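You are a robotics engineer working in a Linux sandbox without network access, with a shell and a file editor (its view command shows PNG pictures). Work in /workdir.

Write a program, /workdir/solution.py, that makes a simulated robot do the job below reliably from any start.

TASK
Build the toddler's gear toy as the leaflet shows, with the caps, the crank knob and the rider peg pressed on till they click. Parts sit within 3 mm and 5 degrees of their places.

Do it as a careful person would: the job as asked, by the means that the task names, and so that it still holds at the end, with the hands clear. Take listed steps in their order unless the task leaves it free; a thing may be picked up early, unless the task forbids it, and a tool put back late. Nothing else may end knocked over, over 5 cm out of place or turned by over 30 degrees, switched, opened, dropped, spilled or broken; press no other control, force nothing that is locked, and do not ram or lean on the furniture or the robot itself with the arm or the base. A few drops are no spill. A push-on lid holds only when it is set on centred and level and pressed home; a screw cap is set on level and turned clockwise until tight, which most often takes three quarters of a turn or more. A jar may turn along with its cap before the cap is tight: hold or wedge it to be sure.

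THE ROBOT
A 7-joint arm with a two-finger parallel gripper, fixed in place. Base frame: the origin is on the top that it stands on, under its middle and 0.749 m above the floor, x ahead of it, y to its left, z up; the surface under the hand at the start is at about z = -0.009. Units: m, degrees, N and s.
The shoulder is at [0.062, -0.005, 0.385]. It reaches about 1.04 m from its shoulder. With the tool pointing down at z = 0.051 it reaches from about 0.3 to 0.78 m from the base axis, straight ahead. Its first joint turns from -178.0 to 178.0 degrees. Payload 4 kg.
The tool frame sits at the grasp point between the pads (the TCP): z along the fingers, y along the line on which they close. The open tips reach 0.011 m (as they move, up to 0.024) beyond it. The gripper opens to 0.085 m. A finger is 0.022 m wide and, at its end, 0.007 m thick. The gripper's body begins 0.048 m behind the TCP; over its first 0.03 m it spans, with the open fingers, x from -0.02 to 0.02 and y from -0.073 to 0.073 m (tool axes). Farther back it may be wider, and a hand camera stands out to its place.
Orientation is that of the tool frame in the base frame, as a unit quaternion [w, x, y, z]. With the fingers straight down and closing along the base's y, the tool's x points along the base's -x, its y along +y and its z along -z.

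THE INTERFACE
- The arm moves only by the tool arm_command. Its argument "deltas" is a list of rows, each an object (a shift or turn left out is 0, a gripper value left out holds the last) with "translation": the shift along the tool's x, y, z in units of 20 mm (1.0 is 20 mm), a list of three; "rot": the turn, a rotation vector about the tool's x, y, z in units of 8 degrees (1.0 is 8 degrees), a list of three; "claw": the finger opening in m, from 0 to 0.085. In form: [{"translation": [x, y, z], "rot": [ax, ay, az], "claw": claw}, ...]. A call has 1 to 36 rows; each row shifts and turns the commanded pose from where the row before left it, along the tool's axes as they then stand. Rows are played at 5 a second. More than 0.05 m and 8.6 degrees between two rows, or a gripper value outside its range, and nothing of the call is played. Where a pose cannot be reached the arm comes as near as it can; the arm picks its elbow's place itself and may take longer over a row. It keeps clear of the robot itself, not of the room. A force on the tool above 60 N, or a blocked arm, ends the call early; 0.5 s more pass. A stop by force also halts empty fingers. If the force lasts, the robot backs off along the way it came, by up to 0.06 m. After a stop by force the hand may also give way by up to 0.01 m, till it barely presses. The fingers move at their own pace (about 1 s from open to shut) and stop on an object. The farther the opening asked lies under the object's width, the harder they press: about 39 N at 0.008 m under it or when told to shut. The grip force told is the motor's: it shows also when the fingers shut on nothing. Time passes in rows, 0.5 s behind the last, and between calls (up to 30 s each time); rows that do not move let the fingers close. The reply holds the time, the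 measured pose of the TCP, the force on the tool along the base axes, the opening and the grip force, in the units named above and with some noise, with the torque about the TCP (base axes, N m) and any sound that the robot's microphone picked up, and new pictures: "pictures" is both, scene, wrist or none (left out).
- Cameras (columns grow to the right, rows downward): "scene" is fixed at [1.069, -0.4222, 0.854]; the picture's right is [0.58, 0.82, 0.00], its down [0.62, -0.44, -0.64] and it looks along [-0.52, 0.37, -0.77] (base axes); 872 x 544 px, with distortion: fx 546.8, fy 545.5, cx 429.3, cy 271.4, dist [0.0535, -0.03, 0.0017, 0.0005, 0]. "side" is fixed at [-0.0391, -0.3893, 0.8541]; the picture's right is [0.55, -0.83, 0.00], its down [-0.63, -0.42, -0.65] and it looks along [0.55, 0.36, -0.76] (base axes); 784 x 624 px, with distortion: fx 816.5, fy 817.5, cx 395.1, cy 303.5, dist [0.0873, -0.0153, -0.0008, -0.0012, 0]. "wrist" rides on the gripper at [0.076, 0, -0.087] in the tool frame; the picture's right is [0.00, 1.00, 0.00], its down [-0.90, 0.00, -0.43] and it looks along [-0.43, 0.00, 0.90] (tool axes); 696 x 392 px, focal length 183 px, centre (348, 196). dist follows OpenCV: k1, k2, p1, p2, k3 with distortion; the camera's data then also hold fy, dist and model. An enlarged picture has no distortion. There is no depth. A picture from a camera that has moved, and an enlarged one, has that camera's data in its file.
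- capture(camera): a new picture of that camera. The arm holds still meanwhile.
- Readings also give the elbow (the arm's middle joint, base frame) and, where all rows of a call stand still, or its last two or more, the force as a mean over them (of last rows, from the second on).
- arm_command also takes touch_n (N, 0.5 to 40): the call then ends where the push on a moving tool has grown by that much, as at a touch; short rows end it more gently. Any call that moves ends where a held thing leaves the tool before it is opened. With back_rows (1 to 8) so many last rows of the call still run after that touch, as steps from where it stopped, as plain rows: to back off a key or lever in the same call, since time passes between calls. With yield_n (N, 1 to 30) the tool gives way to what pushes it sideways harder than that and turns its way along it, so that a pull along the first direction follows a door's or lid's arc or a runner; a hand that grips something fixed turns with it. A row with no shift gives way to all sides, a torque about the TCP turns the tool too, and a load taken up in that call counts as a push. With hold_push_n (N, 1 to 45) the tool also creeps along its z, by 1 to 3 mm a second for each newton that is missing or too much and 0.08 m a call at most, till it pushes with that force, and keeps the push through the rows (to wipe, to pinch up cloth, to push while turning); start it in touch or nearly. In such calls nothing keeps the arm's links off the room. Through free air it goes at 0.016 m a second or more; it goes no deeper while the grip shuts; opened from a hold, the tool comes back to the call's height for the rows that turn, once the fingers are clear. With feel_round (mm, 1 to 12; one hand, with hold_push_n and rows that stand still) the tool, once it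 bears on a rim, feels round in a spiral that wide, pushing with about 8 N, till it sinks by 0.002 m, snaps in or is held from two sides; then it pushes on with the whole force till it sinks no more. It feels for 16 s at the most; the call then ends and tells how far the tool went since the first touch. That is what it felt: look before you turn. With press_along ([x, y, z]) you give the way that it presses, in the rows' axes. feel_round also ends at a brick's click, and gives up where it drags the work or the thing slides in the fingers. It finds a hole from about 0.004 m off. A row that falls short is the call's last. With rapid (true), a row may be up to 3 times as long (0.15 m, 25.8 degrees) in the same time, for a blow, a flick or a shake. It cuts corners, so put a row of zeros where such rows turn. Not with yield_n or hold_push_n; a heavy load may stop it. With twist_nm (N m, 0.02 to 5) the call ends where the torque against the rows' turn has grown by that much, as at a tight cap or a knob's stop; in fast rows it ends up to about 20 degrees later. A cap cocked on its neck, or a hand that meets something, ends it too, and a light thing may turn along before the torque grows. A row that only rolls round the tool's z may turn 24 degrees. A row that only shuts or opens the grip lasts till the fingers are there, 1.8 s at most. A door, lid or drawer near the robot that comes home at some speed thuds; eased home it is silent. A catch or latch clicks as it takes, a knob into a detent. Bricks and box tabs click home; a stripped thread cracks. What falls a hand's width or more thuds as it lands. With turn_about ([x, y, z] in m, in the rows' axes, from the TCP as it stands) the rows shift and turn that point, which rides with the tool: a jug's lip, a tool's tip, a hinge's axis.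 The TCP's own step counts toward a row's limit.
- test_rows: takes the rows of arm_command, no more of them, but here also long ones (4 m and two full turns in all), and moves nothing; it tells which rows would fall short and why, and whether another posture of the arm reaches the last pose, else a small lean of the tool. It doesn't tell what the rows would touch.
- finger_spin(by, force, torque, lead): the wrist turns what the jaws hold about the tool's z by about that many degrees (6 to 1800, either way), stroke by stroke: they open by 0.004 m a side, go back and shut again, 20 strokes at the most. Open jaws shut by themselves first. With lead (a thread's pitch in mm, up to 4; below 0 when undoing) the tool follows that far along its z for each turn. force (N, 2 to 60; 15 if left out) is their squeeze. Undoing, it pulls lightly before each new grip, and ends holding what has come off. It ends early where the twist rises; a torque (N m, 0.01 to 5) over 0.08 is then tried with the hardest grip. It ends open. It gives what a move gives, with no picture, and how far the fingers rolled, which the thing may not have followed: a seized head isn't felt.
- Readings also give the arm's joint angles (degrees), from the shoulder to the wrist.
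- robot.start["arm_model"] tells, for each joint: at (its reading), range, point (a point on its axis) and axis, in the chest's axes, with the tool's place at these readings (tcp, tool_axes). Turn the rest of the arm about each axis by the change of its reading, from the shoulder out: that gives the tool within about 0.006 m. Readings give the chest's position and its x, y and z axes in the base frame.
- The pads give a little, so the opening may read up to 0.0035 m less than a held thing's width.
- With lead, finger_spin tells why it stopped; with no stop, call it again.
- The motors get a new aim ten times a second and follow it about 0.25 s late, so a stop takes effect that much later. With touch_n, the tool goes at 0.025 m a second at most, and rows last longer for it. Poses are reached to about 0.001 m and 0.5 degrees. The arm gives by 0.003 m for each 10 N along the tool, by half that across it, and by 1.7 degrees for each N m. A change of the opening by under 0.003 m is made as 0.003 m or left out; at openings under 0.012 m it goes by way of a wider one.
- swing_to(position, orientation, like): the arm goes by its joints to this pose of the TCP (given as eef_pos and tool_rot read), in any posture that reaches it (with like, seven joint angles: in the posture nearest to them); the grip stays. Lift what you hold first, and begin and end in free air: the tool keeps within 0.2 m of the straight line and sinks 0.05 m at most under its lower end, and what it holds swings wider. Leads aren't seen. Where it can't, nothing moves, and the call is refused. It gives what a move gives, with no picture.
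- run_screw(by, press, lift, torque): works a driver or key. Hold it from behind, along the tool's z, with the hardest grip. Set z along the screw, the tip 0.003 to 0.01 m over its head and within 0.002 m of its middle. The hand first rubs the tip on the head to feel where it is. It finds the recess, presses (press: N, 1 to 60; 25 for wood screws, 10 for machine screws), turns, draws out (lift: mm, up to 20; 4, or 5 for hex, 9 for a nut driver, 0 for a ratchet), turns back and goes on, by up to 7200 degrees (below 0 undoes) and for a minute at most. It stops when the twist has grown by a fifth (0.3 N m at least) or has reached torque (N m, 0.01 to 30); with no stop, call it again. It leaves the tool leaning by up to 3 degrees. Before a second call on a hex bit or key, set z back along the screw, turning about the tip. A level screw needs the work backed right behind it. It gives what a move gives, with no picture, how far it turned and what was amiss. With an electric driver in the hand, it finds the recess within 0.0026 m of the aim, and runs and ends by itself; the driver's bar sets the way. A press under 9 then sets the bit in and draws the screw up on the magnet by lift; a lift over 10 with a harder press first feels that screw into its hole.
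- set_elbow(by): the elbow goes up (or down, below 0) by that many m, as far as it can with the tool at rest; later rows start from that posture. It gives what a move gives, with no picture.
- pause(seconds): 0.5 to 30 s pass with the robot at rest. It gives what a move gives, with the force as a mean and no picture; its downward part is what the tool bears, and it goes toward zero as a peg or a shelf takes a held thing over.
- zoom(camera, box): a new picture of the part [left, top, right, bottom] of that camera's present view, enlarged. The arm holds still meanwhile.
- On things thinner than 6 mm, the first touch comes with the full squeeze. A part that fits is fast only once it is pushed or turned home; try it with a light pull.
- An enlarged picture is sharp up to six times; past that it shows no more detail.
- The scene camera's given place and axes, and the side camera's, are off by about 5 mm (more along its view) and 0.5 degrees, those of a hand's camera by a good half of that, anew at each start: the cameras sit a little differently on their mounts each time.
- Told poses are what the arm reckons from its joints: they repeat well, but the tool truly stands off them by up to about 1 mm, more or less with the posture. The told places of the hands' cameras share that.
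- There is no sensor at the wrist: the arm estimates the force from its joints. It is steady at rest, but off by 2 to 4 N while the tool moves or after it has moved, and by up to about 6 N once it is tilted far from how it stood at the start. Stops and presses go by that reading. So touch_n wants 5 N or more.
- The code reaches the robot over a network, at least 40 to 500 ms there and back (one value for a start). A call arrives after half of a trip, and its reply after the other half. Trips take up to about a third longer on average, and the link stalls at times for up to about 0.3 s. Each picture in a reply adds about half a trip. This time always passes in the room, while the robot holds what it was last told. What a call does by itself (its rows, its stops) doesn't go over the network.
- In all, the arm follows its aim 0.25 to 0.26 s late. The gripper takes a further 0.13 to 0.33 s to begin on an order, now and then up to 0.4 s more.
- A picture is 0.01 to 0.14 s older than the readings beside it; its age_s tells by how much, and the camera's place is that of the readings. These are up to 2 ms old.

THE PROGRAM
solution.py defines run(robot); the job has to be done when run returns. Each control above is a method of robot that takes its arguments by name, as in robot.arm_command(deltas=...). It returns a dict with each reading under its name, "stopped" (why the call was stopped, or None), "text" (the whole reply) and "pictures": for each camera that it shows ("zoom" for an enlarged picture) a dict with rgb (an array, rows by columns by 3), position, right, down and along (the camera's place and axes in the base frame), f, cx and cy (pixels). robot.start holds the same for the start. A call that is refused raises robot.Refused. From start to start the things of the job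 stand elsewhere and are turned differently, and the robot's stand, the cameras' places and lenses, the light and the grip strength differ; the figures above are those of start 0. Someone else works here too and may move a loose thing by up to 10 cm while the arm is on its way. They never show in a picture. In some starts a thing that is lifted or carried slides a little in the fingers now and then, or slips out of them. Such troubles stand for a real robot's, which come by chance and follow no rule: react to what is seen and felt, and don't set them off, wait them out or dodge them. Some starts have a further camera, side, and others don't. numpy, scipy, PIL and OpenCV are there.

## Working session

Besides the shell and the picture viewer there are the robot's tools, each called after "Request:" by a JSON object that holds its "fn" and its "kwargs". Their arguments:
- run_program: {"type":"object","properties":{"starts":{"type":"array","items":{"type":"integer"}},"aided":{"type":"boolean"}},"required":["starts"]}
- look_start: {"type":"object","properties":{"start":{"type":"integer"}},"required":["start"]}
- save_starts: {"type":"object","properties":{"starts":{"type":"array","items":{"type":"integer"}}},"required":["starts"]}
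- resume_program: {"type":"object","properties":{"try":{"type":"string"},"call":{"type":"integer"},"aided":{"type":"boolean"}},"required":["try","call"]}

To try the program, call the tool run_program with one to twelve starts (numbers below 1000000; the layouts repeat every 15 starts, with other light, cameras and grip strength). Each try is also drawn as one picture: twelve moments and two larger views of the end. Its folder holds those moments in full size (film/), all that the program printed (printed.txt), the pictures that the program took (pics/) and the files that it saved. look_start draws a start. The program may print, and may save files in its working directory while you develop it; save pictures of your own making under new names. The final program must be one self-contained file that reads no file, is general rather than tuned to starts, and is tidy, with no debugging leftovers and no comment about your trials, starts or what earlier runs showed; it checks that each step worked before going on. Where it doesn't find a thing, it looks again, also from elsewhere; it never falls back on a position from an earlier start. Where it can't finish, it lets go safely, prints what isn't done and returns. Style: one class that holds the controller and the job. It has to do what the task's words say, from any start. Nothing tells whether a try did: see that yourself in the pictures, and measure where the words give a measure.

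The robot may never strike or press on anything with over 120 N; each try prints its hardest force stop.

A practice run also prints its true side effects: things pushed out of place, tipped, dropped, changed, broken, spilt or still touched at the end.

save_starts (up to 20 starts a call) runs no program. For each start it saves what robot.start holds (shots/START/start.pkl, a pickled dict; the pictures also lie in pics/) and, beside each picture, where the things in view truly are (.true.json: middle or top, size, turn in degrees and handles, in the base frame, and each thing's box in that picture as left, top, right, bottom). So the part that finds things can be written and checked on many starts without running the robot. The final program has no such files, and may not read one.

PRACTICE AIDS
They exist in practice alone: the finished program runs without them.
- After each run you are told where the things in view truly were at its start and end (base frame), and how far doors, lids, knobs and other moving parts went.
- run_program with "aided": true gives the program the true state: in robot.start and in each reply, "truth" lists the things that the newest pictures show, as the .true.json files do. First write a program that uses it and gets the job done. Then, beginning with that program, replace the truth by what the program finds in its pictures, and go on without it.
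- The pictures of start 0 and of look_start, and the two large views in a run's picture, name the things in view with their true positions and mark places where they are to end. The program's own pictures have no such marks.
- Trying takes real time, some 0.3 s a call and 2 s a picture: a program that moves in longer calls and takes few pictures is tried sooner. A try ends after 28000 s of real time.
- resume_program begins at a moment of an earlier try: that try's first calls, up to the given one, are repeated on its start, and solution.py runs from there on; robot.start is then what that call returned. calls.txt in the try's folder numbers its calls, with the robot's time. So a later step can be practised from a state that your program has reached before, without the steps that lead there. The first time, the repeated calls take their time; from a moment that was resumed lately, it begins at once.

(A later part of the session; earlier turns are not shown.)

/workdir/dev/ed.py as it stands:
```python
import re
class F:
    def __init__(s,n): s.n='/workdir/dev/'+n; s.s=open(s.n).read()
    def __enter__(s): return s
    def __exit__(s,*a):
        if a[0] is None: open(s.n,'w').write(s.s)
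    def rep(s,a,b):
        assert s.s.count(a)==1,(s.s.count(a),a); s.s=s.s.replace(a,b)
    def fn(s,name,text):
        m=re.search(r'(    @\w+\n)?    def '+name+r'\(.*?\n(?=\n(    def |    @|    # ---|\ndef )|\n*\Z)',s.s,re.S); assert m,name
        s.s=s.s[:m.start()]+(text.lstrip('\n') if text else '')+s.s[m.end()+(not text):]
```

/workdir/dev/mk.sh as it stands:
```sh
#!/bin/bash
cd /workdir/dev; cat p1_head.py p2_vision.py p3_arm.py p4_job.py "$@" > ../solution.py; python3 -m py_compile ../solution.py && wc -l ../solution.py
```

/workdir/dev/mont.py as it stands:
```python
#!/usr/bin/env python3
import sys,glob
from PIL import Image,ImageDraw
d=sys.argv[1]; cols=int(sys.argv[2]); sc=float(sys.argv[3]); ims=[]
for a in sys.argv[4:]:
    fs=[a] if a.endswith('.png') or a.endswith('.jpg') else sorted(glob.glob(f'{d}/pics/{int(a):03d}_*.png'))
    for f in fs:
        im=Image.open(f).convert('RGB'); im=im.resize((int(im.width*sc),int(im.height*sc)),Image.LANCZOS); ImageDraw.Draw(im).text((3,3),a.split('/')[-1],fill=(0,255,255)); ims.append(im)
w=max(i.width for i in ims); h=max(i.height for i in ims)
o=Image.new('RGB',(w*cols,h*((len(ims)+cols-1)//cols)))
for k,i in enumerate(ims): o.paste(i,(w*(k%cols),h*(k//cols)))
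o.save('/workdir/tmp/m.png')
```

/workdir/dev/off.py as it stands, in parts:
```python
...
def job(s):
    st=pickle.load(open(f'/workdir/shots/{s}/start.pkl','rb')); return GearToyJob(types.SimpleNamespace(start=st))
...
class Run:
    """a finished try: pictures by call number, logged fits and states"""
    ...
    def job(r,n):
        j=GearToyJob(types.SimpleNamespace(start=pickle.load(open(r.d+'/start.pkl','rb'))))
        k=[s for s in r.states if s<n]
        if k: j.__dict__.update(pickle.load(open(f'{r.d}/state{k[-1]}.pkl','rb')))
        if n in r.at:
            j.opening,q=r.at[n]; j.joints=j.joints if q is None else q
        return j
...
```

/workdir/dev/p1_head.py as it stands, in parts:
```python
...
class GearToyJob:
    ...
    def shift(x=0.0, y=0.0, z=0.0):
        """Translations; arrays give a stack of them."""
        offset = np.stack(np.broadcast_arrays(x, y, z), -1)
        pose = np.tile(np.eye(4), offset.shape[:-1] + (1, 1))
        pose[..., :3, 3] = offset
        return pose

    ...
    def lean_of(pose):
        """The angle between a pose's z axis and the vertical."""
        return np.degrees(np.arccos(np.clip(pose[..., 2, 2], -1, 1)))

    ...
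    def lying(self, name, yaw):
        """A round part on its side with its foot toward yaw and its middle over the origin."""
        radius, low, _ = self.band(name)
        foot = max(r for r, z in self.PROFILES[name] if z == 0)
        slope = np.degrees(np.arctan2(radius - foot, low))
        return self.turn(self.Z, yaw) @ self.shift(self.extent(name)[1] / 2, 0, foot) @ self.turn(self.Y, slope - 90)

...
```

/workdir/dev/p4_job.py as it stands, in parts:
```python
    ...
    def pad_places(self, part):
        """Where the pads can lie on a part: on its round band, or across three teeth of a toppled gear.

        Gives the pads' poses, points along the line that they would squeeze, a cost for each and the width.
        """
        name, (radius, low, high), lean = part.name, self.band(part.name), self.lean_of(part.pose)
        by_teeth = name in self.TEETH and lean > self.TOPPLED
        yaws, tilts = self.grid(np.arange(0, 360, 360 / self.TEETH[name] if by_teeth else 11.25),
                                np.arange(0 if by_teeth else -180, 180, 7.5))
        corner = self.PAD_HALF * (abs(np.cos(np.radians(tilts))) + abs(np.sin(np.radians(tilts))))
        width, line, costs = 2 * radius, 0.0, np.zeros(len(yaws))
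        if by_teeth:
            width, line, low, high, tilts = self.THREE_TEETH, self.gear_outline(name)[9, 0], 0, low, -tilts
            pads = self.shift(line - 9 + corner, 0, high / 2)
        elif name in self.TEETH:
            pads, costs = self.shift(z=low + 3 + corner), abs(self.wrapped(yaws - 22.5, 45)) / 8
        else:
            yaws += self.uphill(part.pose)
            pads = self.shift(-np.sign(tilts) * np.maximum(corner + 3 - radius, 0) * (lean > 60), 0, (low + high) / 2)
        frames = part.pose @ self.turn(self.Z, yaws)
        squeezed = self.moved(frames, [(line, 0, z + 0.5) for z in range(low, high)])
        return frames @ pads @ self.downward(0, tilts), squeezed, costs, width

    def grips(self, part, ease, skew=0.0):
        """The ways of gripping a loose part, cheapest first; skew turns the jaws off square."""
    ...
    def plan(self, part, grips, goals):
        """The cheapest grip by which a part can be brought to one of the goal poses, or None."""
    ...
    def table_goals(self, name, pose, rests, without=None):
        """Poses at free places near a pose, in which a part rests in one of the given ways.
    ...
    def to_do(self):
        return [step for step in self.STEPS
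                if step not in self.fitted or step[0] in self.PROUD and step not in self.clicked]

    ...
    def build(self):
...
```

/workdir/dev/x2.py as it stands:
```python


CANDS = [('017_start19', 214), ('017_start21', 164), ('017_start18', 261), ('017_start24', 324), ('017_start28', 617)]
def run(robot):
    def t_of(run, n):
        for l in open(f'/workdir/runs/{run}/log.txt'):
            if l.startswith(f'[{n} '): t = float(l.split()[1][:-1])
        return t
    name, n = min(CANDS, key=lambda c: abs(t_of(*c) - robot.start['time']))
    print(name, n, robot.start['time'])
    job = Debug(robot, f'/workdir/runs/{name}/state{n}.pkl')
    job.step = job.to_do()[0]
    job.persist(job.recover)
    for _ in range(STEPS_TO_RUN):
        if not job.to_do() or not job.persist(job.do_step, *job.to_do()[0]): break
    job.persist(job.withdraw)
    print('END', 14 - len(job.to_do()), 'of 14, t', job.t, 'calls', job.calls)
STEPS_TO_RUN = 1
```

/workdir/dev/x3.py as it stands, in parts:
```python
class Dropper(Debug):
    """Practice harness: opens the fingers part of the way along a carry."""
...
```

Request:
{"fn": "resume_program", "kwargs": {"try": "017_start28", "call": 617}}

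```text
start 28: the program ran to its end; ended at 1921 s after 501 calls; force stops 0; side effects: none; picture: runs/027_start28/film.png
truly, at the start (base frame, m): gear board middle [0.462, -0.134, 0.022], turned -55.0 degrees; toy gear middle [0.395, 0.173, 0.006], turned 26.0 degrees; toy gear middle [0.178, 0.026, 0.006], turned 73.0 degrees; toy gear middle [0.306, 0.274, 0.006], turned -54.0 degrees; toy gear middle [0.591, -0.442, 0.006], turned -120.0 degrees; toy gear middle [0.751, -0.398, 0.006], turned 35.0 degrees; toy gear middle [0.74, -0.245, 0.006], turned -132.0 degrees; peg cap middle [0.561, 0.046, 0.002], turned 3.0 degrees; peg cap middle [0.594, 0.004, 0.002], turned -7.0 degrees; peg cap middle [0.661, -0.146, 0.002], turned 132.0 degrees; peg cap middle [0.607, -0.081, 0.002], turned 131.0 degrees; peg cap middle [0.284, -0.187, 0.002], turned 56.0 degrees; peg cap middle [0.639, -0.31, 0.002], turned 157.0 degrees; crank knob middle [0.291, 0.009, 0.004], turned -143.0 degrees; rider peg middle [0.655, -0.499, 0.005], turned 42.0 degrees; leaflet middle [0.735, 0.104, 0.126], turned -52.0 degrees
truly, at the end (base frame, m): gear board middle [0.463, -0.134, 0.022], turned -55.0 degrees; toy gear middle [0.396, -0.063, 0.028], turned -53.0 degrees; toy gear middle [0.47, -0.066, 0.028], turned 78.0 degrees; toy gear middle [0.464, -0.128, 0.028], turned -164.0 degrees; toy gear middle [0.436, -0.184, 0.028], turned -13.0 degrees; toy gear middle [0.482, -0.219, 0.028], turned 32.0 degrees; toy gear middle [0.551, -0.198, 0.028], turned -161.0 degrees; peg cap middle [0.396, -0.063, 0.05], turned -6.0 degrees; peg cap middle [0.464, -0.127, 0.05], turned -31.0 degrees; peg cap middle [0.5, 0.099, 0.004], turned -180.0 degrees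; peg cap middle [0.469, -0.066, 0.05], turned 137.0 degrees; peg cap middle [0.481, -0.219, 0.05], turned 77.0 degrees; peg cap middle [0.435, -0.184, 0.05], turned 96.0 degrees; crank knob middle [0.291, 0.009, 0.004], turned -143.0 degrees; rider peg middle [0.655, -0.499, 0.005], turned 42.0 degrees
017_start28 617 999.9
705 Trouble: the cap can't be gripped so that it goes on.
787 Trouble: the cap can't be gripped so that it goes on.
869 Trouble: the cap can't be gripped so that it goes on.
951 Trouble: the cap can't be gripped so that it goes on.
1033 Trouble: the cap can't be gripped so that it goes on.
1116 Trouble: the cap can't be gripped so that it goes on.
END 11 of 14, t 1921.3 calls 1118
```

```bash
cd /workdir; dev/sh 027_start28 617 760 170 | grep -E "MEASURED|choose|measure_held|!!!|shove"; cat > /tmp/t.py <<'E'
exec(open('/workdir/dev/off.py').read())
r=Run('017_start28'); j=r.job(618)
j.loose=[p for p in j.loose if p.name!='cap']
for x,y in ((500,99),(589,0)):
  for yaw in range(-90,91,30):
    p=Record(name='cap',pose=j.shift(x,y,j.table)@j.lying('cap',yaw),views=[1])
    out=[]
    for e in j.EASES[:4]:
        g=j.grips(p,e); b=j.plan(p,g,j.table_goals('cap',p.pose,np.eye(4)[None],p))
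        out.append((len(g),len([k for k in g if 180-j.lean_of(inv(p.pose)@k.tool)<66]),None if b is None else round(b.cost,1)))
    print(x,y,yaw,out)
E
python3 /tmp/t.py
```

```text
[631 1021] o002 MEASURED True cap [442.48 -70.45 45.15] yaw 140.7 lean 179.8 tilted 0.19@180 0.10@0 0.22@90 0.17@90 0.72@177 0.76@177 0.51@0 0.42@65 0.38@71 0.78@174 0.76
[631 1021] choose NONE cap [442.48 -70.45 45.15] yaw 140.7 lean 179.8
[632 1041] shove/grip [445.7 -71.3 152.3] sl 20 F [1.58 0.69 1.65] o 0.0 
[635 1048] shove/glide [446.7 -96.9 56.4] sl 0 F [2.36 0.93 2.05] o 0.0 
[636 1051] shove/glide [442.6 -72.7 57.2] sl 0 F [1.56 1. 0.09] o 0.0 
[637 1053] shove/glide [442.5 -72.7 107.1] sl 0 F [2.09 1.43 1.1] o 0.0 
[644 1065] o003 MEASURED True cap [439.14 -50.72 45.35] yaw -116.0 lean 179.5 tilted 0.40@180 0.18@0 0.21@90 0.16@90 0.80@178 0.79@177 0.49@0 0.39@69 0.41@112 0.78@170 0.
[644 1065] choose cap [439.14 -50.72 45.35] yaw -116.0 lean 179.5 tool [436.63 -32.56 51.69] yaw -76.6 lean 120.4 cost 4.1 stage lean 90 9.7s
[660 1112] o008 hover_over/measure_held cap sup 0.71 [597.96 -31.79 50.58] yaw 2.6 lean 90.4 d [-2.21 -0.19 -0.55] [0.44 0.31 2.05] WIDE
[671 1134] o009 MEASURED True cap [597.38 -30.23 4.87] yaw 88.8 lean 90.0 0.95@90 0.71@90 0.27@0 0.23@180
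[671 1134] choose cap [597.38 -30.23 4.87] yaw 88.8 lean 90.0 tool [597.24 -36.73 20.1] yaw 88.8 lean 180.0 cost 0.4 stage lean 90 0.7s
[682 1153] o014 hover_over/measure_held cap sup 0.77 [600.24 -11.47 50.62] yaw -73.9 lean 90.3 d [-0.02 -0.28 0.07] [0.18 0. -0.05] WIDE
[690 1169] o015 MEASURED True cap [600.12 -10.54 4.87] yaw 89.9 lean 90.0 0.95@90 0.70@90 0.28@0 0.25@180
[690 1169] choose cap [600.12 -10.54 4.87] yaw 89.9 lean 90.0 tool [600.1 -17.04 20.1] yaw 89.9 lean 180.0 cost 0.4 stage lean 90 0.8s
[701 1188] o020 hover_over/measure_held cap sup 0.79 [599.83 -11.48 50.99] yaw -89.0 lean 90.3 d [0.13 -0.58 0.16] [0.22 0. 0.42] 
[705 1197] !!!!! the cap can't be gripped so that it goes on
[715 1210] o022 MEASURED True cap [599.68 -10.92 4.88] yaw 89.7 lean 90.0 0.95@90 0.68@90 0.22@0 0.31@180
[715 1210] choose cap [599.68 -10.92 4.88] yaw 89.7 lean 90.0 tool [599.65 -17.42 20.12] yaw 89.7 lean 180.0 cost 0.4 stage lean 90 0.5s
[726 1230] o027 hover_over/measure_held cap sup 0.77 [599.85 -10.97 51.02] yaw -90.3 lean 90.2 d [-0.11 0.06 0.03] [0.17 -0. 0.04] WIDE
[734 1245] o028 MEASURED True cap [599.57 -11.27 4.89] yaw 90.1 lean 90.0 0.95@90 0.70@90 0.26@0 0.27@180
[734 1245] choose cap [599.57 -11.27 4.89] yaw 90.1 lean 90.0 tool [599.58 -17.77 20.12] yaw 90.1 lean 180.0 cost 0.4 stage lean 90 0.7s
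[745 1265] o033 hover_over/measure_held cap sup 0.77 [600.25 -11.26 50.64] yaw -89.7 lean 90.2 d [0.15 0.16 -0.02] [0.16 0. 0.19] WIDE
[753 1280] o034 MEASURED True cap [600.09 -11.64 4.86] yaw 90.0 lean 90.0 0.95@90 0.70@90 0.25@0 0.23@180
[753 1280] choose cap [600.09 -11.64 4.86] yaw 90.0 lean 90.0 tool [600.08 -18.13 20.1] yaw 89.9 lean 180.0 cost 0.4 stage lean 90 0.8s
500 99 -90 [(82, 18, None), (76, 17, None), (82, 19, None), (82, 18, None)]
500 99 -60 [(98, 26, None), (94, 26, None), (98, 26, None), (100, 27, None)]
500 99 -30 [(95, 26, None), (90, 26, None), (95, 26, None), (96, 27, None)]
500 99 0 [(69, 19, None), (63, 17, None), (68, 18, None), (69, 18, None)]
500 99 30 [(62, 18, None), (58, 17, None), (61, 18, None), (61, 17, None)]
500 99 60 [(63, 18, None), (59, 18, None), (62, 17, None), (64, 18, None)]
500 99 90 [(81, 18, None), (76, 18, None), (81, 18, None), (81, 18, None)]
589 0 -90 [(75, 9, None), (71, 9, None), (75, 9, None), (76, 10, None)]
589 0 -60 [(94, 26, None), (90, 26, None), (94, 26, None), (96, 27, None)]
589 0 -30 [(82, 26, None), (78, 26, None), (82, 26, None), (83, 27, None)]
589 0 0 [(65, 18, None), (61, 18, None), (65, 18, None), (66, 18, None)]
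589 0 30 [(47, 6, None), (43, 6, None), (46, 6, None), (49, 6, None)]
589 0 60 [(61, 18, None), (58, 18, None), (61, 18, None), (62, 18, None)]
589 0 90 [(75, 20, None), (71, 20, None), (76, 21, None), (77, 21, None)]
```

```bash
cd /workdir/dev; cat > /tmp/e.py <<'E'
import sys; sys.path.insert(0,'/workdir/dev')
from ed import F
with F('p4_job.py') as f:
    f.rep('''            pads = self.shift(-np.sign(tilts) * np.maximum(corner + 3 - radius, 0) * (lean > 60), 0, (low + high) / 2)
''','''            off_table = -np.sign(tilts) * np.maximum(corner + 3 - radius, 0) * (lean > 60)
            pads = self.shift(off_table, 0, np.maximum((low + high) / 2, (corner + 3) * (lean < 110)))
''')
E
python3 /tmp/e.py; python3 /tmp/t.py; ./mk.sh dbg.py x2.py
```

```text
500 99 -90 [(41, 4, np.float64(2.1)), (35, 0, None), (40, 3, None), (41, 2, None)]
500 99 -60 [(43, 5, np.float64(2.2)), (36, 0, None), (43, 5, None), (42, 2, None)]
500 99 -30 [(43, 5, np.float64(2.4)), (36, 0, None), (43, 5, None), (42, 2, None)]
500 99 0 [(40, 4, np.float64(3.6)), (34, 0, None), (36, 3, None), (37, 2, None)]
500 99 30 [(38, 4, np.float64(3.0)), (30, 0, None), (30, 2, None), (35, 2, None)]
500 99 60 [(38, 3, np.float64(2.4)), (32, 0, None), (31, 2, None), (35, 2, None)]
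500 99 90 [(42, 4, np.float64(2.1)), (36, 0, None), (38, 2, None), (41, 2, None)]
589 0 -90 [(41, 3, np.float64(2.5)), (36, 0, None), (39, 2, None), (40, 1, None)]
589 0 -60 [(42, 5, np.float64(2.2)), (35, 0, None), (43, 5, None), (41, 2, None)]
589 0 -30 [(41, 5, np.float64(2.4)), (34, 0, None), (41, 5, None), (38, 2, None)]
589 0 0 [(39, 4, np.float64(3.3)), (33, 0, None), (34, 2, None), (35, 2, None)]
589 0 30 [(34, 1, None), (30, 0, None), (29, 2, None), (32, 0, None)]
589 0 60 [(38, 4, np.float64(2.2)), (31, 0, None), (30, 2, None), (35, 2, None)]
589 0 90 [(40, 4, np.float64(2.1)), (34, 0, None), (38, 3, None), (38, 2, None)]
1764 ../solution.py
```

Request:
{"fn": "resume_program", "kwargs": {"try": "017_start28", "call": 617}}

```text
start 28: the program ran to its end; ended at 1199 s after 94 calls; force stops 0; side effects: none; picture: runs/028_start28/film.png
truly, at the start (base frame, m): gear board middle [0.462, -0.134, 0.022], turned -55.0 degrees; toy gear middle [0.395, 0.173, 0.006], turned 26.0 degrees; toy gear middle [0.178, 0.026, 0.006], turned 73.0 degrees; toy gear middle [0.306, 0.274, 0.006], turned -54.0 degrees; toy gear middle [0.591, -0.442, 0.006], turned -120.0 degrees; toy gear middle [0.751, -0.398, 0.006], turned 35.0 degrees; toy gear middle [0.74, -0.245, 0.006], turned -132.0 degrees; peg cap middle [0.561, 0.046, 0.002], turned 3.0 degrees; peg cap middle [0.594, 0.004, 0.002], turned -7.0 degrees; peg cap middle [0.661, -0.146, 0.002], turned 132.0 degrees; peg cap middle [0.607, -0.081, 0.002], turned 131.0 degrees; peg cap middle [0.284, -0.187, 0.002], turned 56.0 degrees; peg cap middle [0.639, -0.31, 0.002], turned 157.0 degrees; crank knob middle [0.291, 0.009, 0.004], turned -143.0 degrees; rider peg middle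 [0.655, -0.499, 0.005], turned 42.0 degrees; leaflet middle [0.735, 0.104, 0.126], turned -52.0 degrees
truly, at the end (base frame, m): gear board middle [0.463, -0.134, 0.022], turned -55.0 degrees; toy gear middle [0.396, -0.063, 0.028], turned -53.0 degrees; toy gear middle [0.47, -0.066, 0.028], turned 76.0 degrees; toy gear middle [0.464, -0.128, 0.028], turned -164.0 degrees; toy gear middle [0.436, -0.184, 0.028], turned -13.0 degrees; toy gear middle [0.482, -0.219, 0.028], turned 32.0 degrees; toy gear middle [0.551, -0.198, 0.028], turned -161.0 degrees; peg cap middle [0.396, -0.063, 0.05], turned -6.0 degrees; peg cap middle [0.464, -0.127, 0.05], turned -31.0 degrees; peg cap middle [0.551, -0.198, 0.05], turned 119.0 degrees; peg cap middle [0.469, -0.066, 0.05], turned 137.0 degrees; peg cap middle [0.481, -0.219, 0.05], turned 77.0 degrees; peg cap middle [0.435, -0.184, 0.05], turned 96.0 degrees; crank knob middle [0.291, 0.009, 0.004], turned -143.0 degrees; rider peg middle [0.655, -0.499, 0.005], turned 42.0 degrees
017_start28 617 999.9
END 12 of 14, t 1198.6 calls 711
```

```bash
cd /workdir/dev; cp p?_*.py bak/; cat > x4.py <<'E'


def run(robot):
    robot.start['pictures'].pop('side', None)
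    job = Dropper(robot)
    job.build()
    print('END', 14 - len(job.to_do()), 'of 14, t', job.t, 'calls', job.calls)
E
./mk.sh dbg.py x3.py x4.py
```

```text
1784 ../solution.py
```

Request:
{"fn": "run_program", "kwargs": {"starts": [16,17,20,22,23,25,26,27,29]}}

```text
start 16: the program ran to its end; ended at 1396 s after 818 calls; force stops 0; side effects: none; picture: runs/029_start16/film.png
truly, at the start (base frame, m): gear board middle [0.493, 0.267, 0.028], turned -127.0 degrees; toy gear middle [0.5, 0.551, 0.013], turned 143.0 degrees; toy gear middle [0.605, 0.512, 0.013], turned -21.0 degrees; toy gear middle [0.68, 0.443, 0.013], turned -47.0 degrees; toy gear middle [0.188, 0.252, 0.013], turned -37.0 degrees; toy gear middle [0.334, 0.117, 0.013], turned -33.0 degrees; toy gear middle [0.434, 0.01, 0.013], turned -5.0 degrees; peg cap middle [0.456, 0.447, 0.009], turned -163.0 degrees; peg cap middle [0.568, 0.109, 0.009], turned -131.0 degrees; peg cap middle [0.295, 0.37, 0.009], turned 126.0 degrees; peg cap middle [0.305, 0.274, 0.009], turned -7.0 degrees; peg cap middle [0.687, 0.212, 0.009], turned -45.0 degrees; peg cap middle [0.631, 0.237, 0.009], turned -68.0 degrees; crank knob middle [0.691, 0.57, 0.011], turned 87.0 degrees; rider peg middle [0.324, -0.145, 0.012], turned -122.0 degrees; leaflet middle [0.768, 0.088, 0.133], turned -122.0 degrees
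truly, at the end (base frame, m): gear board middle [0.493, 0.267, 0.028], turned -127.0 degrees; toy gear middle [0.541, 0.353, 0.035], turned -126.0 degrees; toy gear middle [0.56, 0.282, 0.035], turned -128.0 degrees; toy gear middle [0.501, 0.268, 0.035], turned -118.0 degrees; toy gear middle [0.436, 0.278, 0.035], turned 156.0 degrees; toy gear middle [0.419, 0.222, 0.035], turned 30.0 degrees; toy gear middle [0.461, 0.163, 0.035], turned 132.0 degrees; peg cap middle [0.56, 0.282, 0.056], turned 176.0 degrees; peg cap middle [0.419, 0.223, 0.056], turned -138.0 degrees; peg cap middle [0.437, 0.278, 0.056], turned 104.0 degrees; peg cap middle [0.461, 0.163, 0.056], turned 121.0 degrees; peg cap middle [0.501, 0.268, 0.056], turned -39.0 degrees; peg cap middle [0.54, 0.353, 0.056], turned -59.0 degrees; crank knob middle [0.522, 0.328, 0.061], turned 56.0 degrees; rider peg middle [0.443, 0.182, 0.064], turned 132.0 degrees
DROP red 28; 74 yellow gear isn't between the fingers.
DROP green 150; DROP orange 211; 288 cap isn't where it was seen.
429 cap isn't where it was seen.
DROP cap 490; 508 cap isn't where it was seen.
DROP cap 563; 606 cap isn't between the fingers.
DROP knob 743; END 14 of 14, t 1395.8 calls 817

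start 17: the program ran to its end; ended at 1225 s after 748 calls; force stops 0; side effects: none; picture: runs/029_start17/film.png
truly, at the start (base frame, m): gear board middle [0.464, 0.263, 0.024], turned -125.0 degrees; toy gear middle [0.501, 0.534, 0.008], turned 159.0 degrees; toy gear middle [0.714, 0.596, 0.008], turned 0.0 degrees; toy gear middle [0.614, 0.452, 0.008], turned 162.0 degrees; toy gear middle [0.327, 0.088, 0.008], turned -95.0 degrees; toy gear middle [0.264, 0.247, 0.008], turned 38.0 degrees; toy gear middle [0.352, -0.145, 0.008], turned -41.0 degrees; peg cap middle [0.694, 0.516, 0.005], turned 62.0 degrees; peg cap middle [0.637, 0.256, 0.005], turned -136.0 degrees; peg cap middle [0.497, 0.01, 0.005], turned 122.0 degrees; peg cap middle [0.535, 0.129, 0.005], turned -27.0 degrees; peg cap middle [0.592, 0.082, 0.005], turned 178.0 degrees; peg cap middle [0.715, 0.274, 0.005], turned 177.0 degrees; crank knob middle [0.697, 0.383, 0.007], turned -142.0 degrees; rider peg middle [0.154, -0.016, 0.008], turned -103.0 degrees
truly, at the end (base frame, m): gear board middle [0.465, 0.263, 0.024], turned -125.0 degrees; toy gear middle [0.509, 0.349, 0.03], turned -130.0 degrees; toy gear middle [0.531, 0.279, 0.03], turned -108.0 degrees; toy gear middle [0.472, 0.264, 0.03], turned 107.0 degrees; toy gear middle [0.408, 0.272, 0.03], turned -106.0 degrees; toy gear middle [0.392, 0.216, 0.03], turned 25.0 degrees; toy gear middle [0.435, 0.158, 0.03], turned 131.0 degrees; peg cap middle [0.433, 0.242, 0.028], turned -15.0 degrees; peg cap middle [0.51, 0.349, 0.052], turned -122.0 degrees; peg cap middle [0.391, 0.217, 0.052], turned 100.0 degrees; peg cap middle [0.472, 0.264, 0.052], turned -1.0 degrees; peg cap middle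 [0.408, 0.272, 0.052], turned -157.0 degrees; peg cap middle [0.531, 0.279, 0.052], turned -173.0 degrees; crank knob middle [0.697, 0.383, 0.007], turned -142.0 degrees; rider peg middle [0.154, -0.016, 0.008], turned -103.0 degrees
DROP red 27; DROP yellow 78; DROP blue 133; DROP purple 270; DROP cap 439; DROP cap 504; 522 fingers met something on their way to the cap.
553 cap sits oddly in the fingers.
555 cap can't be put there as it is held.
680 cap can't be gripped so that it goes on.
701 hand can't get at the cap.
712 hand can't get at the cap.
724 hand can't get at the cap.
735 hand can't get at the cap.
746 hand can't get at the cap.
Not done: the cap at the purple peg.
Not done: the knob at the red peg.
Not done: the rider at the purple peg.
END 11 of 14, t 1224.6 calls 748

start 20: the program ran to its end; ended at 1816 s after 1138 calls; force stops 0; side effects: gear cap6 on the floor; picture: runs/029_start20/film.png
truly, at the start (base frame, m): gear board middle [0.499, -0.081, 0.027], turned -34.0 degrees; toy gear middle [0.293, 0.03, 0.011], turned -122.0 degrees; toy gear middle [0.216, -0.066, 0.011], turned 139.0 degrees; toy gear middle [0.403, 0.294, 0.011], turned 116.0 degrees; toy gear middle [0.897, -0.205, 0.011], turned 114.0 degrees; toy gear middle [0.456, -0.263, 0.011], turned -10.0 degrees; toy gear middle [0.795, -0.1, 0.011], turned -118.0 degrees; peg cap middle [0.323, 0.15, 0.008], turned -141.0 degrees; peg cap middle [0.424, 0.139, 0.008], turned 65.0 degrees; peg cap middle [0.703, -0.008, 0.008], turned -45.0 degrees; peg cap middle [0.636, -0.004, 0.008], turned 145.0 degrees; peg cap middle [0.464, 0.099, 0.008], turned -147.0 degrees; peg cap middle [0.523, 0.082, 0.008], turned -45.0 degrees; crank knob middle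 [0.519, 0.155, 0.01], turned 44.0 degrees; rider peg middle [0.586, -0.332, 0.011], turned -113.0 degrees; leaflet middle [0.716, 0.201, 0.132], turned -37.0 degrees
truly, at the end (base frame, m): gear board middle [0.499, -0.081, 0.027], turned -34.0 degrees; toy gear middle [0.411, -0.037, 0.033], turned -30.0 degrees; toy gear middle [0.481, -0.014, 0.033], turned 143.0 degrees; toy gear middle [0.498, -0.073, 0.033], turned -54.0 degrees; toy gear middle [0.491, -0.136, 0.033], turned 48.0 degrees; toy gear middle [0.547, -0.154, 0.033], turned 124.0 degrees; toy gear middle [0.604, -0.108, 0.033], turned -140.0 degrees; peg cap middle [0.546, -0.153, 0.055], turned -101.0 degrees; peg cap middle [0.498, -0.073, 0.055], turned 30.0 degrees; peg cap middle [0.491, -0.137, 0.055], turned -50.0 degrees; peg cap middle [0.481, -0.015, 0.055], turned 141.0 degrees; peg cap middle [0.412, -0.037, 0.055], turned -166.0 degrees; peg cap middle [0.078, 0.682, -0.73], turned 168.0 degrees; crank knob middle [0.522, 0.153, 0.01], turned -30.0 degrees; rider peg middle [0.586, -0.332, 0.011], turned -113.0 degrees
DROP red 31; DROP blue 143; DROP orange 223; DROP cap 389; 495 cap isn't between the fingers.
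DROP cap 554; 589 cap sits oddly in the fingers.
591 cap can't be put there as it is held.
816 cap is nowhere to be seen.
877 cap is nowhere to be seen.
940 cap is nowhere to be seen.
1010 cap is nowhere to be seen.
1076 cap is nowhere to be seen.
1133 cap is nowhere to be seen.
Not done: the cap at the purple peg.
Not done: the knob at the red peg.
Not done: the rider at the purple peg.
END 11 of 14, t 1815.9 calls 1137

start 22: the program ran to its end; ended at 1422 s after 771 calls; force stops 0; side effects: none; picture: runs/029_start22/film.png
truly, at the start (base frame, m): gear board middle [0.428, 0.244, 0.019], turned -124.0 degrees; toy gear middle [0.554, 0.457, 0.003], turned 147.0 degrees; toy gear middle [0.502, 0.625, 0.003], turned -2.0 degrees; toy gear middle [0.691, 0.286, 0.003], turned 139.0 degrees; toy gear middle [0.166, 0.002, 0.003], turned 143.0 degrees; toy gear middle [0.196, 0.099, 0.003], turned 112.0 degrees; toy gear middle [0.358, -0.155, 0.003], turned -132.0 degrees; peg cap middle [0.652, 0.207, 0.0], turned 39.0 degrees; peg cap middle [0.283, 0.069, 0.0], turned -114.0 degrees; peg cap middle [0.426, 0.01, 0.0], turned -40.0 degrees; peg cap middle [0.368, -0.059, 0.0], turned 57.0 degrees; peg cap middle [0.623, 0.347, 0.0], turned 102.0 degrees; peg cap middle [0.583, 0.16, 0.0], turned 85.0 degrees; crank knob middle [0.836, 0.428, 0.002], turned 90.0 degrees; rider peg middle [0.488, -0.012, 0.003], turned -25.0 degrees
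truly, at the end (base frame, m): gear board middle [0.428, 0.244, 0.019], turned -124.0 degrees; toy gear middle [0.471, 0.331, 0.025], turned -125.0 degrees; toy gear middle [0.494, 0.262, 0.025], turned 99.0 degrees; toy gear middle [0.435, 0.246, 0.025], turned 156.0 degrees; toy gear middle [0.372, 0.252, 0.025], turned 120.0 degrees; toy gear middle [0.356, 0.196, 0.025], turned 178.0 degrees; toy gear middle [0.4, 0.139, 0.025], turned 132.0 degrees; peg cap middle [0.372, 0.252, 0.047], turned 50.0 degrees; peg cap middle [0.471, 0.332, 0.047], turned -178.0 degrees; peg cap middle [0.401, 0.139, 0.047], turned -15.0 degrees; peg cap middle [0.356, 0.196, 0.047], turned 98.0 degrees; peg cap middle [0.494, 0.262, 0.047], turned 100.0 degrees; peg cap middle [0.435, 0.245, 0.047], turned 120.0 degrees; crank knob middle [0.453, 0.306, 0.052], turned -174.0 degrees; rider peg middle [0.383, 0.158, 0.055], turned -157.0 degrees
DROP red 27; DROP orange 207; DROP purple 264; DROP cap 361; DROP cap 431; DROP knob 631; DROP rider 711; END 14 of 14, t 1421.6 calls 769

start 23: the program ran to its end; ended at 1258 s after 718 calls; force stops 0; side effects: none; picture: runs/029_start23/film.png
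truly, at the start (base frame, m): gear board middle [0.235, -0.227, 0.022], turned -89.0 degrees; toy gear middle [0.196, 0.025, 0.006], turned 167.0 degrees; toy gear middle [0.313, 0.238, 0.006], turned 125.0 degrees; toy gear middle [0.343, 0.051, 0.006], turned 20.0 degrees; toy gear middle [0.167, -0.535, 0.006], turned -117.0 degrees; toy gear middle [0.046, -0.453, 0.006], turned -95.0 degrees; toy gear middle [0.317, -0.459, 0.006], turned -105.0 degrees; peg cap middle [0.438, -0.165, 0.003], turned -10.0 degrees; peg cap middle [0.411, -0.092, 0.003], turned 171.0 degrees; peg cap middle [0.085, -0.252, 0.003], turned -28.0 degrees; peg cap middle [0.046, -0.192, 0.003], turned -136.0 degrees; peg cap middle [0.43, -0.4, 0.003], turned 76.0 degrees; peg cap middle [0.364, -0.101, 0.003], turned 10.0 degrees; crank knob middle [0.343, 0.146, 0.02], turned -122.0 degrees; rider peg middle [0.399, -0.278, 0.006], turned 166.0 degrees; leaflet middle [0.583, -0.196, 0.127], turned -85.0 degrees
truly, at the end (base frame, m): gear board middle [0.235, -0.227, 0.022], turned -89.0 degrees; toy gear middle [0.22, -0.13, 0.028], turned -89.0 degrees; toy gear middle [0.278, -0.174, 0.028], turned -44.0 degrees; toy gear middle [0.241, -0.222, 0.028], turned -20.0 degrees; toy gear middle [0.185, -0.254, 0.028], turned -85.0 degrees; toy gear middle [0.203, -0.308, 0.028], turned -39.0 degrees; toy gear middle [0.273, -0.328, 0.028], turned 166.0 degrees; peg cap middle [0.22, -0.13, 0.05], turned 7.0 degrees; peg cap middle [0.278, -0.174, 0.05], turned 143.0 degrees; peg cap middle [0.203, -0.308, 0.05], turned 19.0 degrees; peg cap middle [0.184, -0.253, 0.05], turned -89.0 degrees; peg cap middle [0.273, -0.329, 0.05], turned 78.0 degrees; peg cap middle [0.24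, -0.221, 0.05], turned 8.0 degrees; crank knob middle [0.22, -0.161, 0.055], turned 147.0 degrees; rider peg middle [0.247, -0.322, 0.058], turned 106.0 degrees
DROP yellow 69; DROP green 168; DROP orange 220; DROP purple 307; DROP cap 436; DROP rider 653; END 14 of 14, t 1258.3 calls 717

start 25: the program ran to its end; ended at 1066 s after 558 calls; force stops 0; side effects: none; picture: runs/029_start25/film.png
truly, at the start (base frame, m): gear board middle [0.496, 0.201, 0.026], turned -7.0 degrees; toy gear middle [0.215, 0.147, 0.01], turned -82.0 degrees; toy gear middle [0.114, 0.408, 0.01], turned 3.0 degrees; toy gear middle [0.294, 0.494, 0.01], turned 36.0 degrees; toy gear middle [0.902, 0.055, 0.01], turned 21.0 degrees; toy gear middle [0.913, 0.212, 0.01], turned -118.0 degrees; toy gear middle [0.76, 0.173, 0.01], turned 61.0 degrees; peg cap middle [0.558, 0.355, 0.006], turned -168.0 degrees; peg cap middle [0.532, 0.401, 0.006], turned -91.0 degrees; peg cap middle [0.64, 0.368, 0.006], turned -5.0 degrees; peg cap middle [0.623, 0.321, 0.006], turned -142.0 degrees; peg cap middle [0.459, 0.344, 0.006], turned -128.0 degrees; peg cap middle [0.425, 0.068, 0.006], turned 102.0 degrees; crank knob middle [0.276, 0.307, 0.024], turned 19.0 degrees; rider peg middle [0.797, 0.033, 0.01], turned 148.0 degrees; leaflet middle [0.595, 0.548, 0.13], turned -4.0 degrees
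truly, at the end (base frame, m): gear board middle [0.496, 0.201, 0.026], turned -7.0 degrees; toy gear middle [0.398, 0.2, 0.032], turned -8.0 degrees; toy gear middle [0.45, 0.252, 0.032], turned -7.0 degrees; toy gear middle [0.493, 0.207, 0.032], turned -24.0 degrees; toy gear middle [0.515, 0.146, 0.032], turned -57.0 degrees; toy gear middle [0.572, 0.158, 0.032], turned 60.0 degrees; toy gear middle [0.602, 0.225, 0.032], turned -119.0 degrees; peg cap middle [0.54, 0.179, 0.03], turned 101.0 degrees; peg cap middle [0.515, 0.147, 0.054], turned -158.0 degrees; peg cap middle [0.64, 0.368, 0.006], turned -5.0 degrees; peg cap middle [0.399, 0.2, 0.054], turned -134.0 degrees; peg cap middle [0.492, 0.207, 0.054], turned -150.0 degrees; peg cap middle [0.45, 0.251, 0.054], turned 124.0 degrees; crank knob middle [0.276, 0.307, 0.024], turned 19.0 degrees; rider peg middle [0.797, 0.033, 0.01], turned 148.0 degrees
DROP green 151; DROP orange 201; DROP cap 401; 417 hand can't get at the cap.
428 hand can't get at the cap.
505 hand can't get at the cap.
515 hand can't get at the cap.
525 hand can't get at the cap.
538 hand can't get at the cap.
547 hand can't get at the cap.
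555 hand can't get at the cap.
Not done: the cap at the orange peg.
Not done: the cap at the purple peg.
Not done: the knob at the red peg.
Not done: the rider at the purple peg.
END 10 of 14, t 1065.3 calls 558

start 26: the program ran to its end; ended at 530 s after 291 calls; force stops 0; side effects: none; picture: runs/029_start26/film.png
truly, at the start (base frame, m): gear board middle [0.401, -0.118, 0.023], turned -168.0 degrees; toy gear middle [0.615, -0.005, 0.007], turned 109.0 degrees; toy gear middle [0.793, -0.086, 0.007], turned -91.0 degrees; toy gear middle [0.638, -0.233, 0.007], turned 19.0 degrees; toy gear middle [0.139, -0.213, 0.007], turned -172.0 degrees; toy gear middle [-0.06, -0.291, 0.007], turned -82.0 degrees; toy gear middle [0.127, -0.357, 0.007], turned -113.0 degrees; peg cap middle [0.471, -0.236, 0.004], turned -64.0 degrees; peg cap middle [0.425, -0.305, 0.004], turned -107.0 degrees; peg cap middle [0.781, -0.198, 0.004], turned -147.0 degrees; peg cap middle [0.327, -0.269, 0.004], turned 164.0 degrees; peg cap middle [0.532, -0.224, 0.004], turned 96.0 degrees; peg cap middle [0.554, -0.282, 0.004], turned -161.0 degrees; crank knob middle [0.632, -0.11, 0.006], turned 74.0 degrees; rider peg middle [0.174, -0.042, 0.007], turned 11.0 degrees; leaflet middle [0.46, -0.466, 0.128], turned -168.0 degrees
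truly, at the end (base frame, m): gear board middle [0.401, -0.118, 0.023], turned -168.0 degrees; toy gear middle [0.514, -0.1, 0.053], turned 165.0 degrees; toy gear middle [0.793, -0.086, 0.007], turned -91.0 degrees; toy gear middle [0.638, -0.233, 0.007], turned 19.0 degrees; toy gear middle [0.139, -0.213, 0.007], turned -172.0 degrees; toy gear middle [-0.06, -0.291, 0.007], turned -82.0 degrees; toy gear middle [0.127, -0.357, 0.007], turned -113.0 degrees; peg cap middle [0.471, -0.236, 0.004], turned -64.0 degrees; peg cap middle [0.425, -0.305, 0.004], turned -107.0 degrees; peg cap middle [0.781, -0.198, 0.004], turned -147.0 degrees; peg cap middle [0.327, -0.269, 0.004], turned 164.0 degrees; peg cap middle [0.532, -0.224, 0.004], turned 96.0 degrees; peg cap middle [0.554, -0.282, 0.004], turned -161.0 degrees; crank knob middle [0.632, -0.11, 0.006], turned 74.0 degrees; rider peg middle [0.174, -0.042, 0.007], turned 11.0 degrees
DROP red 31; 88 red gear is nowhere to be seen.
133 red gear is nowhere to be seen.
184 red gear is nowhere to be seen.
238 red gear is nowhere to be seen.
289 red gear is nowhere to be seen.
Not done: the red gear at the red peg.
Not done: the yellow gear at the yellow peg.
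Not done: the blue gear at the blue peg.
Not done: the green gear at the green peg.
Not done: the orange gear at the orange peg.
Not done: the purple gear at the purple peg.
Not done: the cap at the red peg.
Not done: the cap at the yellow peg.
Not done: the cap at the blue peg.
Not done: the cap at the green peg.
Not done: the cap at the orange peg.
Not done: the cap at the purple peg.
Not done: the knob at the red peg.
Not done: the rider at the purple peg.
END 0 of 14, t 530.3 calls 291

start 27: the program ran to its end; ended at 1162 s after 653 calls; force stops 0; side effects: none; picture: runs/029_start27/film.png
truly, at the start (base frame, m): gear board middle [0.338, 0.382, 0.02], turned -94.0 degrees; toy gear middle [0.338, 0.622, 0.004], turned 170.0 degrees; toy gear middle [0.244, 0.748, 0.004], turned 25.0 degrees; toy gear middle [0.493, 0.651, 0.004], turned 170.0 degrees; toy gear middle [0.195, -0.04, 0.004], turned -46.0 degrees; toy gear middle [0.356, -0.083, 0.004], turned 0.0 degrees; toy gear middle [0.45, 0.057, 0.004], turned 143.0 degrees; peg cap middle [0.16, 0.475, 0.0], turned -25.0 degrees; peg cap middle [0.491, 0.199, 0.0], turned -143.0 degrees; peg cap middle [0.49, 0.331, 0.0], turned -148.0 degrees; peg cap middle [0.508, 0.521, 0.0], turned 176.0 degrees; peg cap middle [0.212, 0.182, 0.0], turned -114.0 degrees; peg cap middle [0.504, 0.274, 0.0], turned 122.0 degrees; crank knob middle [0.45, 0.564, 0.003], turned 174.0 degrees; rider peg middle [0.335, 0.035, 0.004], turned 108.0 degrees
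truly, at the end (base frame, m): gear board middle [0.338, 0.382, 0.02], turned -94.0 degrees; toy gear middle [0.331, 0.48, 0.026], turned -94.0 degrees; toy gear middle [0.385, 0.431, 0.026], turned 39.0 degrees; toy gear middle [0.344, 0.387, 0.026], turned 97.0 degrees; toy gear middle [0.285, 0.361, 0.026], turned -20.0 degrees; toy gear middle [0.299, 0.304, 0.026], turned 150.0 degrees; toy gear middle [0.368, 0.277, 0.026], turned 156.0 degrees; peg cap middle [0.386, 0.431, 0.048], turned -48.0 degrees; peg cap middle [0.319, 0.339, 0.021], turned -156.0 degrees; peg cap middle [0.344, 0.387, 0.048], turned -124.0 degrees; peg cap middle [0.299, 0.304, 0.048], turned 172.0 degrees; peg cap middle [0.331, 0.48, 0.048], turned -163.0 degrees; peg cap middle [0.285, 0.361, 0.048], turned 150.0 degrees; crank knob middle [0.45, 0.564, 0.003], turned 174.0 degrees; rider peg middle [0.32, 0.03, 0.003], turned -172.0 degrees
DROP green 124; DROP orange 179; DROP cap 308; DROP cap 378; DROP cap 488; 576 hand can't get at the cap.
591 hand can't get at the cap.
606 hand can't get at the cap.
621 hand can't get at the cap.
636 hand can't get at the cap.
651 hand can't get at the cap.
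Not done: the cap at the purple peg.
Not done: the knob at the red peg.
Not done: the rider at the purple peg.
END 11 of 14, t 1161.8 calls 653

start 29: the program ran to its end; ended at 1680 s after 762 calls; force stops 0; side effects: none; picture: runs/029_start29/film.png
truly, at the start (base frame, m): gear board middle [0.566, 0.139, 0.02], turned -138.0 degrees; toy gear middle [0.723, 0.326, 0.004], turned 134.0 degrees; toy gear middle [0.754, 0.456, 0.004], turned 37.0 degrees; toy gear middle [0.85, 0.272, 0.004], turned -78.0 degrees; toy gear middle [0.213, -0.141, 0.004], turned 18.0 degrees; toy gear middle [0.274, 0.108, 0.004], turned 80.0 degrees; toy gear middle [0.393, -0.097, 0.004], turned 122.0 degrees; peg cap middle [0.671, 0.035, 0.0], turned -177.0 degrees; peg cap middle [0.547, -0.118, 0.0], turned -119.0 degrees; peg cap middle [0.422, 0.197, 0.0], turned -99.0 degrees; peg cap middle [0.468, 0.313, 0.0], turned -37.0 degrees; peg cap middle [0.72, 0.091, 0.0], turned -33.0 degrees; peg cap middle [0.777, 0.207, 0.0], turned 9.0 degrees; crank knob middle [0.758, 0.133, 0.002], turned -135.0 degrees; rider peg middle [0.439, -0.272, 0.003], turned 98.0 degrees
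truly, at the end (base frame, m): gear board middle [0.564, 0.139, 0.02], turned -139.0 degrees; toy gear middle [0.627, 0.213, 0.026], turned -138.0 degrees; toy gear middle [0.632, 0.14, 0.026], turned -95.0 degrees; toy gear middle [0.571, 0.138, 0.026], turned 22.0 degrees; toy gear middle [0.511, 0.162, 0.026], turned 135.0 degrees; toy gear middle [0.481, 0.111, 0.026], turned 105.0 degrees; toy gear middle [0.511, 0.044, 0.026], turned 112.0 degrees; peg cap middle [0.52, 0.121, 0.021], turned 28.0 degrees; peg cap middle [0.632, 0.14, 0.048], turned 62.0 degrees; peg cap middle [0.571, 0.139, 0.048], turned -117.0 degrees; peg cap middle [0.628, 0.213, 0.048], turned -54.0 degrees; peg cap middle [0.511, 0.161, 0.048], turned -19.0 degrees; peg cap middle [0.481, 0.111, 0.048], turned -85.0 degrees; crank knob middle [0.766, 0.123, 0.002], turned -53.0 degrees; rider peg middle [0.439, -0.272, 0.003], turned 98.0 degrees
DROP red 28; DROP yellow 85; DROP green 162; DROP purple 243; DROP cap 290; DROP cap 355; DROP cap 405; DROP cap 514; 612 cap can't be gripped so that it goes on.
666 cap can't be gripped so that it goes on.
711 hand can't get at the cap.
726 hand can't get at the cap.
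744 hand can't get at the cap.
759 hand can't get at the cap.
Not done: the cap at the purple peg.
Not done: the knob at the red peg.
Not done: the rider at the purple peg.
END 11 of 14, t 1679.7 calls 762
```

```bash
cd /workdir/runs; grep -H "slipped" 00*/log.txt 01[0-6]*/log.txt | cut -c1-140; for s in 17 25 27 29 26; do echo == $s; grep -E "MEASURED|choose|shove/glide|!!!" 029_start$s/log.txt | sed -E 's/ +/ /g' | tail -n 22 | head -n 10 | cut -c1-170; done; L() { grep MEASURED 029_start$1/log.txt | tail -1 | grep -o 'o[0-9][0-9][0-9]' | head -1; }; python3 ../dev/mont.py . 3 0.7 $(for s in 17 25 27 29 26; do echo 029_start$s/$(L $s).jpg; done)
```

```text
010_start1/log.txt:[510 945] !!!!! the rider slipped out of the fingers
016_start13/log.txt:[124 210] !!!!! the green gear slipped out of the fingers
== 17
[674 1078] o157 MEASURED True cap [435.68 249.92 28.79] yaw 76.3 lean 90.0 0.97@90 0.66@90 0.44@0 0.22@180 1.00@90 1.00@90 0.75@87 0.48@2 0.44@162 0.98@91 0.98@90 0.69@90
[674 1078] choose NONE cap [435.68 249.92 28.79] yaw 76.3 lean 90.0
[678 1093] fit_part/shove/glide [439.9 214.5 51.8] sl 20 F [-0.21 -1.31 -0.11] o 0.0 g 35.9 
[679 1095] fit_part/shove/glide [435.3 222.7 53.8] sl 20 F [ 0.4 -2.9 0.5] o 0.0 g 36.3 stopped in row 6: the force on the tool changed by as much a 
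[680 1097] fit_part/shove/glide [435.6 222.9 101.8] sl 20 F [-0.71 0.03 0.59] o 0.0 g 35.8 
[680 1097] !!!!! the cap can't be gripped so that it goes on
[693 1119] o159 MEASURED False cap [ 103.31 -282.71 7.24] yaw -30.0 lean 90.0 tilted 0.00@90 0.11@180 0.04@0 0.11@90 0.41@83 0.35@79 0.26@180 0.25@12 0.20@73
[701 1137] o160 MEASURED True cap [435.93 251.1 28.06] yaw 74.9 lean 87.7 tilted 0.93@90 0.66@90 0.46@0 0.25@180 0.72@90 1.00@88 0.74@90 0.49@2 0.49@170 0.98@88 1.00@87 0
[701 1137] choose NONE cap [435.93 251.1 28.06] yaw 74.9 lean 87.7
[701 1137] !!!!! the hand can't get at the cap
== 25
[493 903] choose NONE cap [547.42 180.13 30.68] yaw 4.8 lean 90.0
[498 923] fit_part/shove/glide [545.7 206.4 54. ] sl 20 F [ 0.96 -1.5 -3.33] o 0.0 g 33.0 
[499 925] fit_part/shove/glide [541.1 198.9 54.4] sl 20 F [ 3.8 0.8 -2.9] o 0.0 g 32.4 stopped in row 6: the force on the tool changed by as much a 
[500 927] fit_part/shove/glide [540.3 199.2 103.7] sl 20 F [ 0.74 -0.95 -0.63] o 0.0 g 32.0 
[505 935] o117 MEASURED True cap [548.46 180.7 30.69] yaw 10.9 lean 90.0 0.98@90 0.72@90 0.40@0 0.42@180 0.72@90 0.97@90 0.73@90 0.55@4 0.38@179 1.00@91 0.98@90 0.73@90 0
[505 935] choose NONE cap [548.46 180.7 30.69] yaw 10.9 lean 90.0
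[505 935] !!!!! the hand can't get at the cap
[515 959] o119 MEASURED True cap [548.59 180.68 30.66] yaw 10.4 lean 90.0 0.99@90 0.70@90 0.48@0 0.38@180 0.71@90 1.00@89 0.73@90 0.47@4 0.37@180 1.00@89 0.74@90 1.00@89 
[515 959] choose NONE cap [548.59 180.68 30.66] yaw 10.4 lean 90.0
[515 959] !!!!! the hand can't get at the cap
== 27
[564 934] choose NONE cap [325.42 334.64 31.11] yaw -0.1 lean 180.0
[569 962] fit_part/shove/glide [367.6 335.6 44.4] sl 40 F [ 0.48 -0.76 0.47] o 0.0 g 34.4 
[570 965] fit_part/shove/glide [346.5 336.7 47.7] sl 40 F [6.68 0.82 3.14] o 0.0 g 33.0 stopped in row 11: the force on the tool changed by as much 
[571 967] fit_part/shove/glide [346.5 336.3 97.1] sl 40 F [ 1.44 -0.48 0.45] o 0.0 g 34.3 
[576 974] o136 MEASURED True cap [319.6 338.95 31.12] yaw -0.1 lean 180.0 0.83@180 0.24@0 0.28@90 0.19@90 0.83@179 0.81@179 0.50@0 0.40@66 0.38@89 0.50@0 0.51@2 0.51@4 0.
[576 974] choose NONE cap [319.6 338.95 31.12] yaw -0.1 lean 180.0
[576 974] !!!!! the hand can't get at the cap
[591 1008] o138 MEASURED True cap [319.51 338.73 31.13] yaw -0.2 lean 180.0 0.88@180 0.20@0 0.23@90 0.20@90 0.89@179 0.88@179 0.50@0 0.40@66 0.42@65 0.50@0 0.51@4 0.89@17
[591 1008] choose NONE cap [319.51 338.73 31.13] yaw -0.2 lean 180.0
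[591 1008] !!!!! the hand can't get at the cap
== 29
[682 1445] o159 MEASURED True cap [520.52 104.73 30.92] yaw -0.3 lean 180.0 0.91@180 0.21@0 0.11@90 0.18@90 0.92@180 0.92@180 0.50@0 0.44@64 0.33@63 0.50@0 0.91@180 0.51@
[682 1445] choose NONE cap [520.52 104.73 30.92] yaw -0.3 lean 180.0
[687 1474] fit_part/shove/glide [556.4 83.8 44.5] sl 40 F [-0.08 1.38 -4.23] o 0.0 g 31.5 
[688 1477] fit_part/shove/glide [540.3 94.1 47.4] sl 39 F [ 4.75 0.52 -0.33] o 0.0 g 32.1 
[689 1480] fit_part/shove/glide [536.3 95.6 94.5] sl 40 F [ 0.05 1.15 -2.02] o 0.0 g 32.4 
[697 1495] o160 MEASURED True cap [523.21 114.28 30.57] yaw 74.9 lean 179.8 tilted 0.83@180 0.21@0 0.18@90 0.14@90 0.86@180 0.86@179 0.50@0 0.40@59 0.37@65 0.50@0 0.51@6 
[697 1495] choose NONE cap [523.21 114.28 30.57] yaw 74.9 lean 179.8
[701 1518] fit_part/shove/glide [555. 87.4 44.1] sl 40 F [ 1.37 1.77 -2.64] o 0.0 g 32.5 
[702 1521] fit_part/shove/glide [540.4 101.8 46.7] sl 40 F [ 4.54 -1.54 1.87] o 0.0 g 29.6 
[703 1523] fit_part/shove/glide [537.4 102.9 94. ] sl 40 F [-0.06 2.38 -5.18] o 0.0 g 32.0 
== 26
[22 46] o005 MEASURED True red [615.35 -5.31 -5.1 ] yaw 109.5 lean 0.0 0.87@0 0.32@180
[22 46] choose red [615.35 -5.31 -5.1 ] yaw 109.5 lean 0.0 tool [615.35 -5.31 33.34] yaw -48.0 lean 180.0 cost 0.5 direct 0.5s
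[33 70] !!!!! the red gear slipped out of the fingers
[41 78] o010 MEASURED False red [507.84 -96.77 16.71] yaw 5.6 lean 0.0 tilted 0.29@180 0.26@0 0.39@21 0.43@156 0.31@4 0.85@149 0.92@31 0.84@149 0.93@31 0.86@149 0.93@31 0
[46 89] o011 MEASURED False red [ 504.25 -112. 16.71] yaw 11.2 lean 0.0 tilted 0.25@180 0.30@0 0.24@7 0.44@159 0.31@2 0.84@149 0.92@31 0.85@149 0.94@31 0.84@149 0.94@31 0
[76 142] o012 MEASURED False red [512.08 -76.87 16.71] yaw 11.2 lean 0.0 tilted 0.29@0 0.19@180 0.21@2 0.38@22 0.84@149 0.82@149 0.93@31 0.84@149 0.93@31 0.93@31 0.83@149
[88 167] !!!!! the red gear is nowhere to be seen
[98 181] o013 MEASURED False red [507.8 -95.14 16.71] yaw 2.8 lean 0.0 tilted 0.27@0 0.25@180 0.39@14 0.46@23 0.46@158 0.83@149 0.92@31 0.85@149 0.93@31 0.84@149 0.93@31 
[133 242] !!!!! the red gear is nowhere to be seen
[140 251] o014 MEASURED False red [508.31 -95.02 16.71] yaw 2.8 lean 0.0 tilted 0.28@0 0.30@180 0.31@4 0.42@16 0.41@163 0.85@149 0.93@31 0.86@149 0.93@31 0.85@149 0.93@31
```

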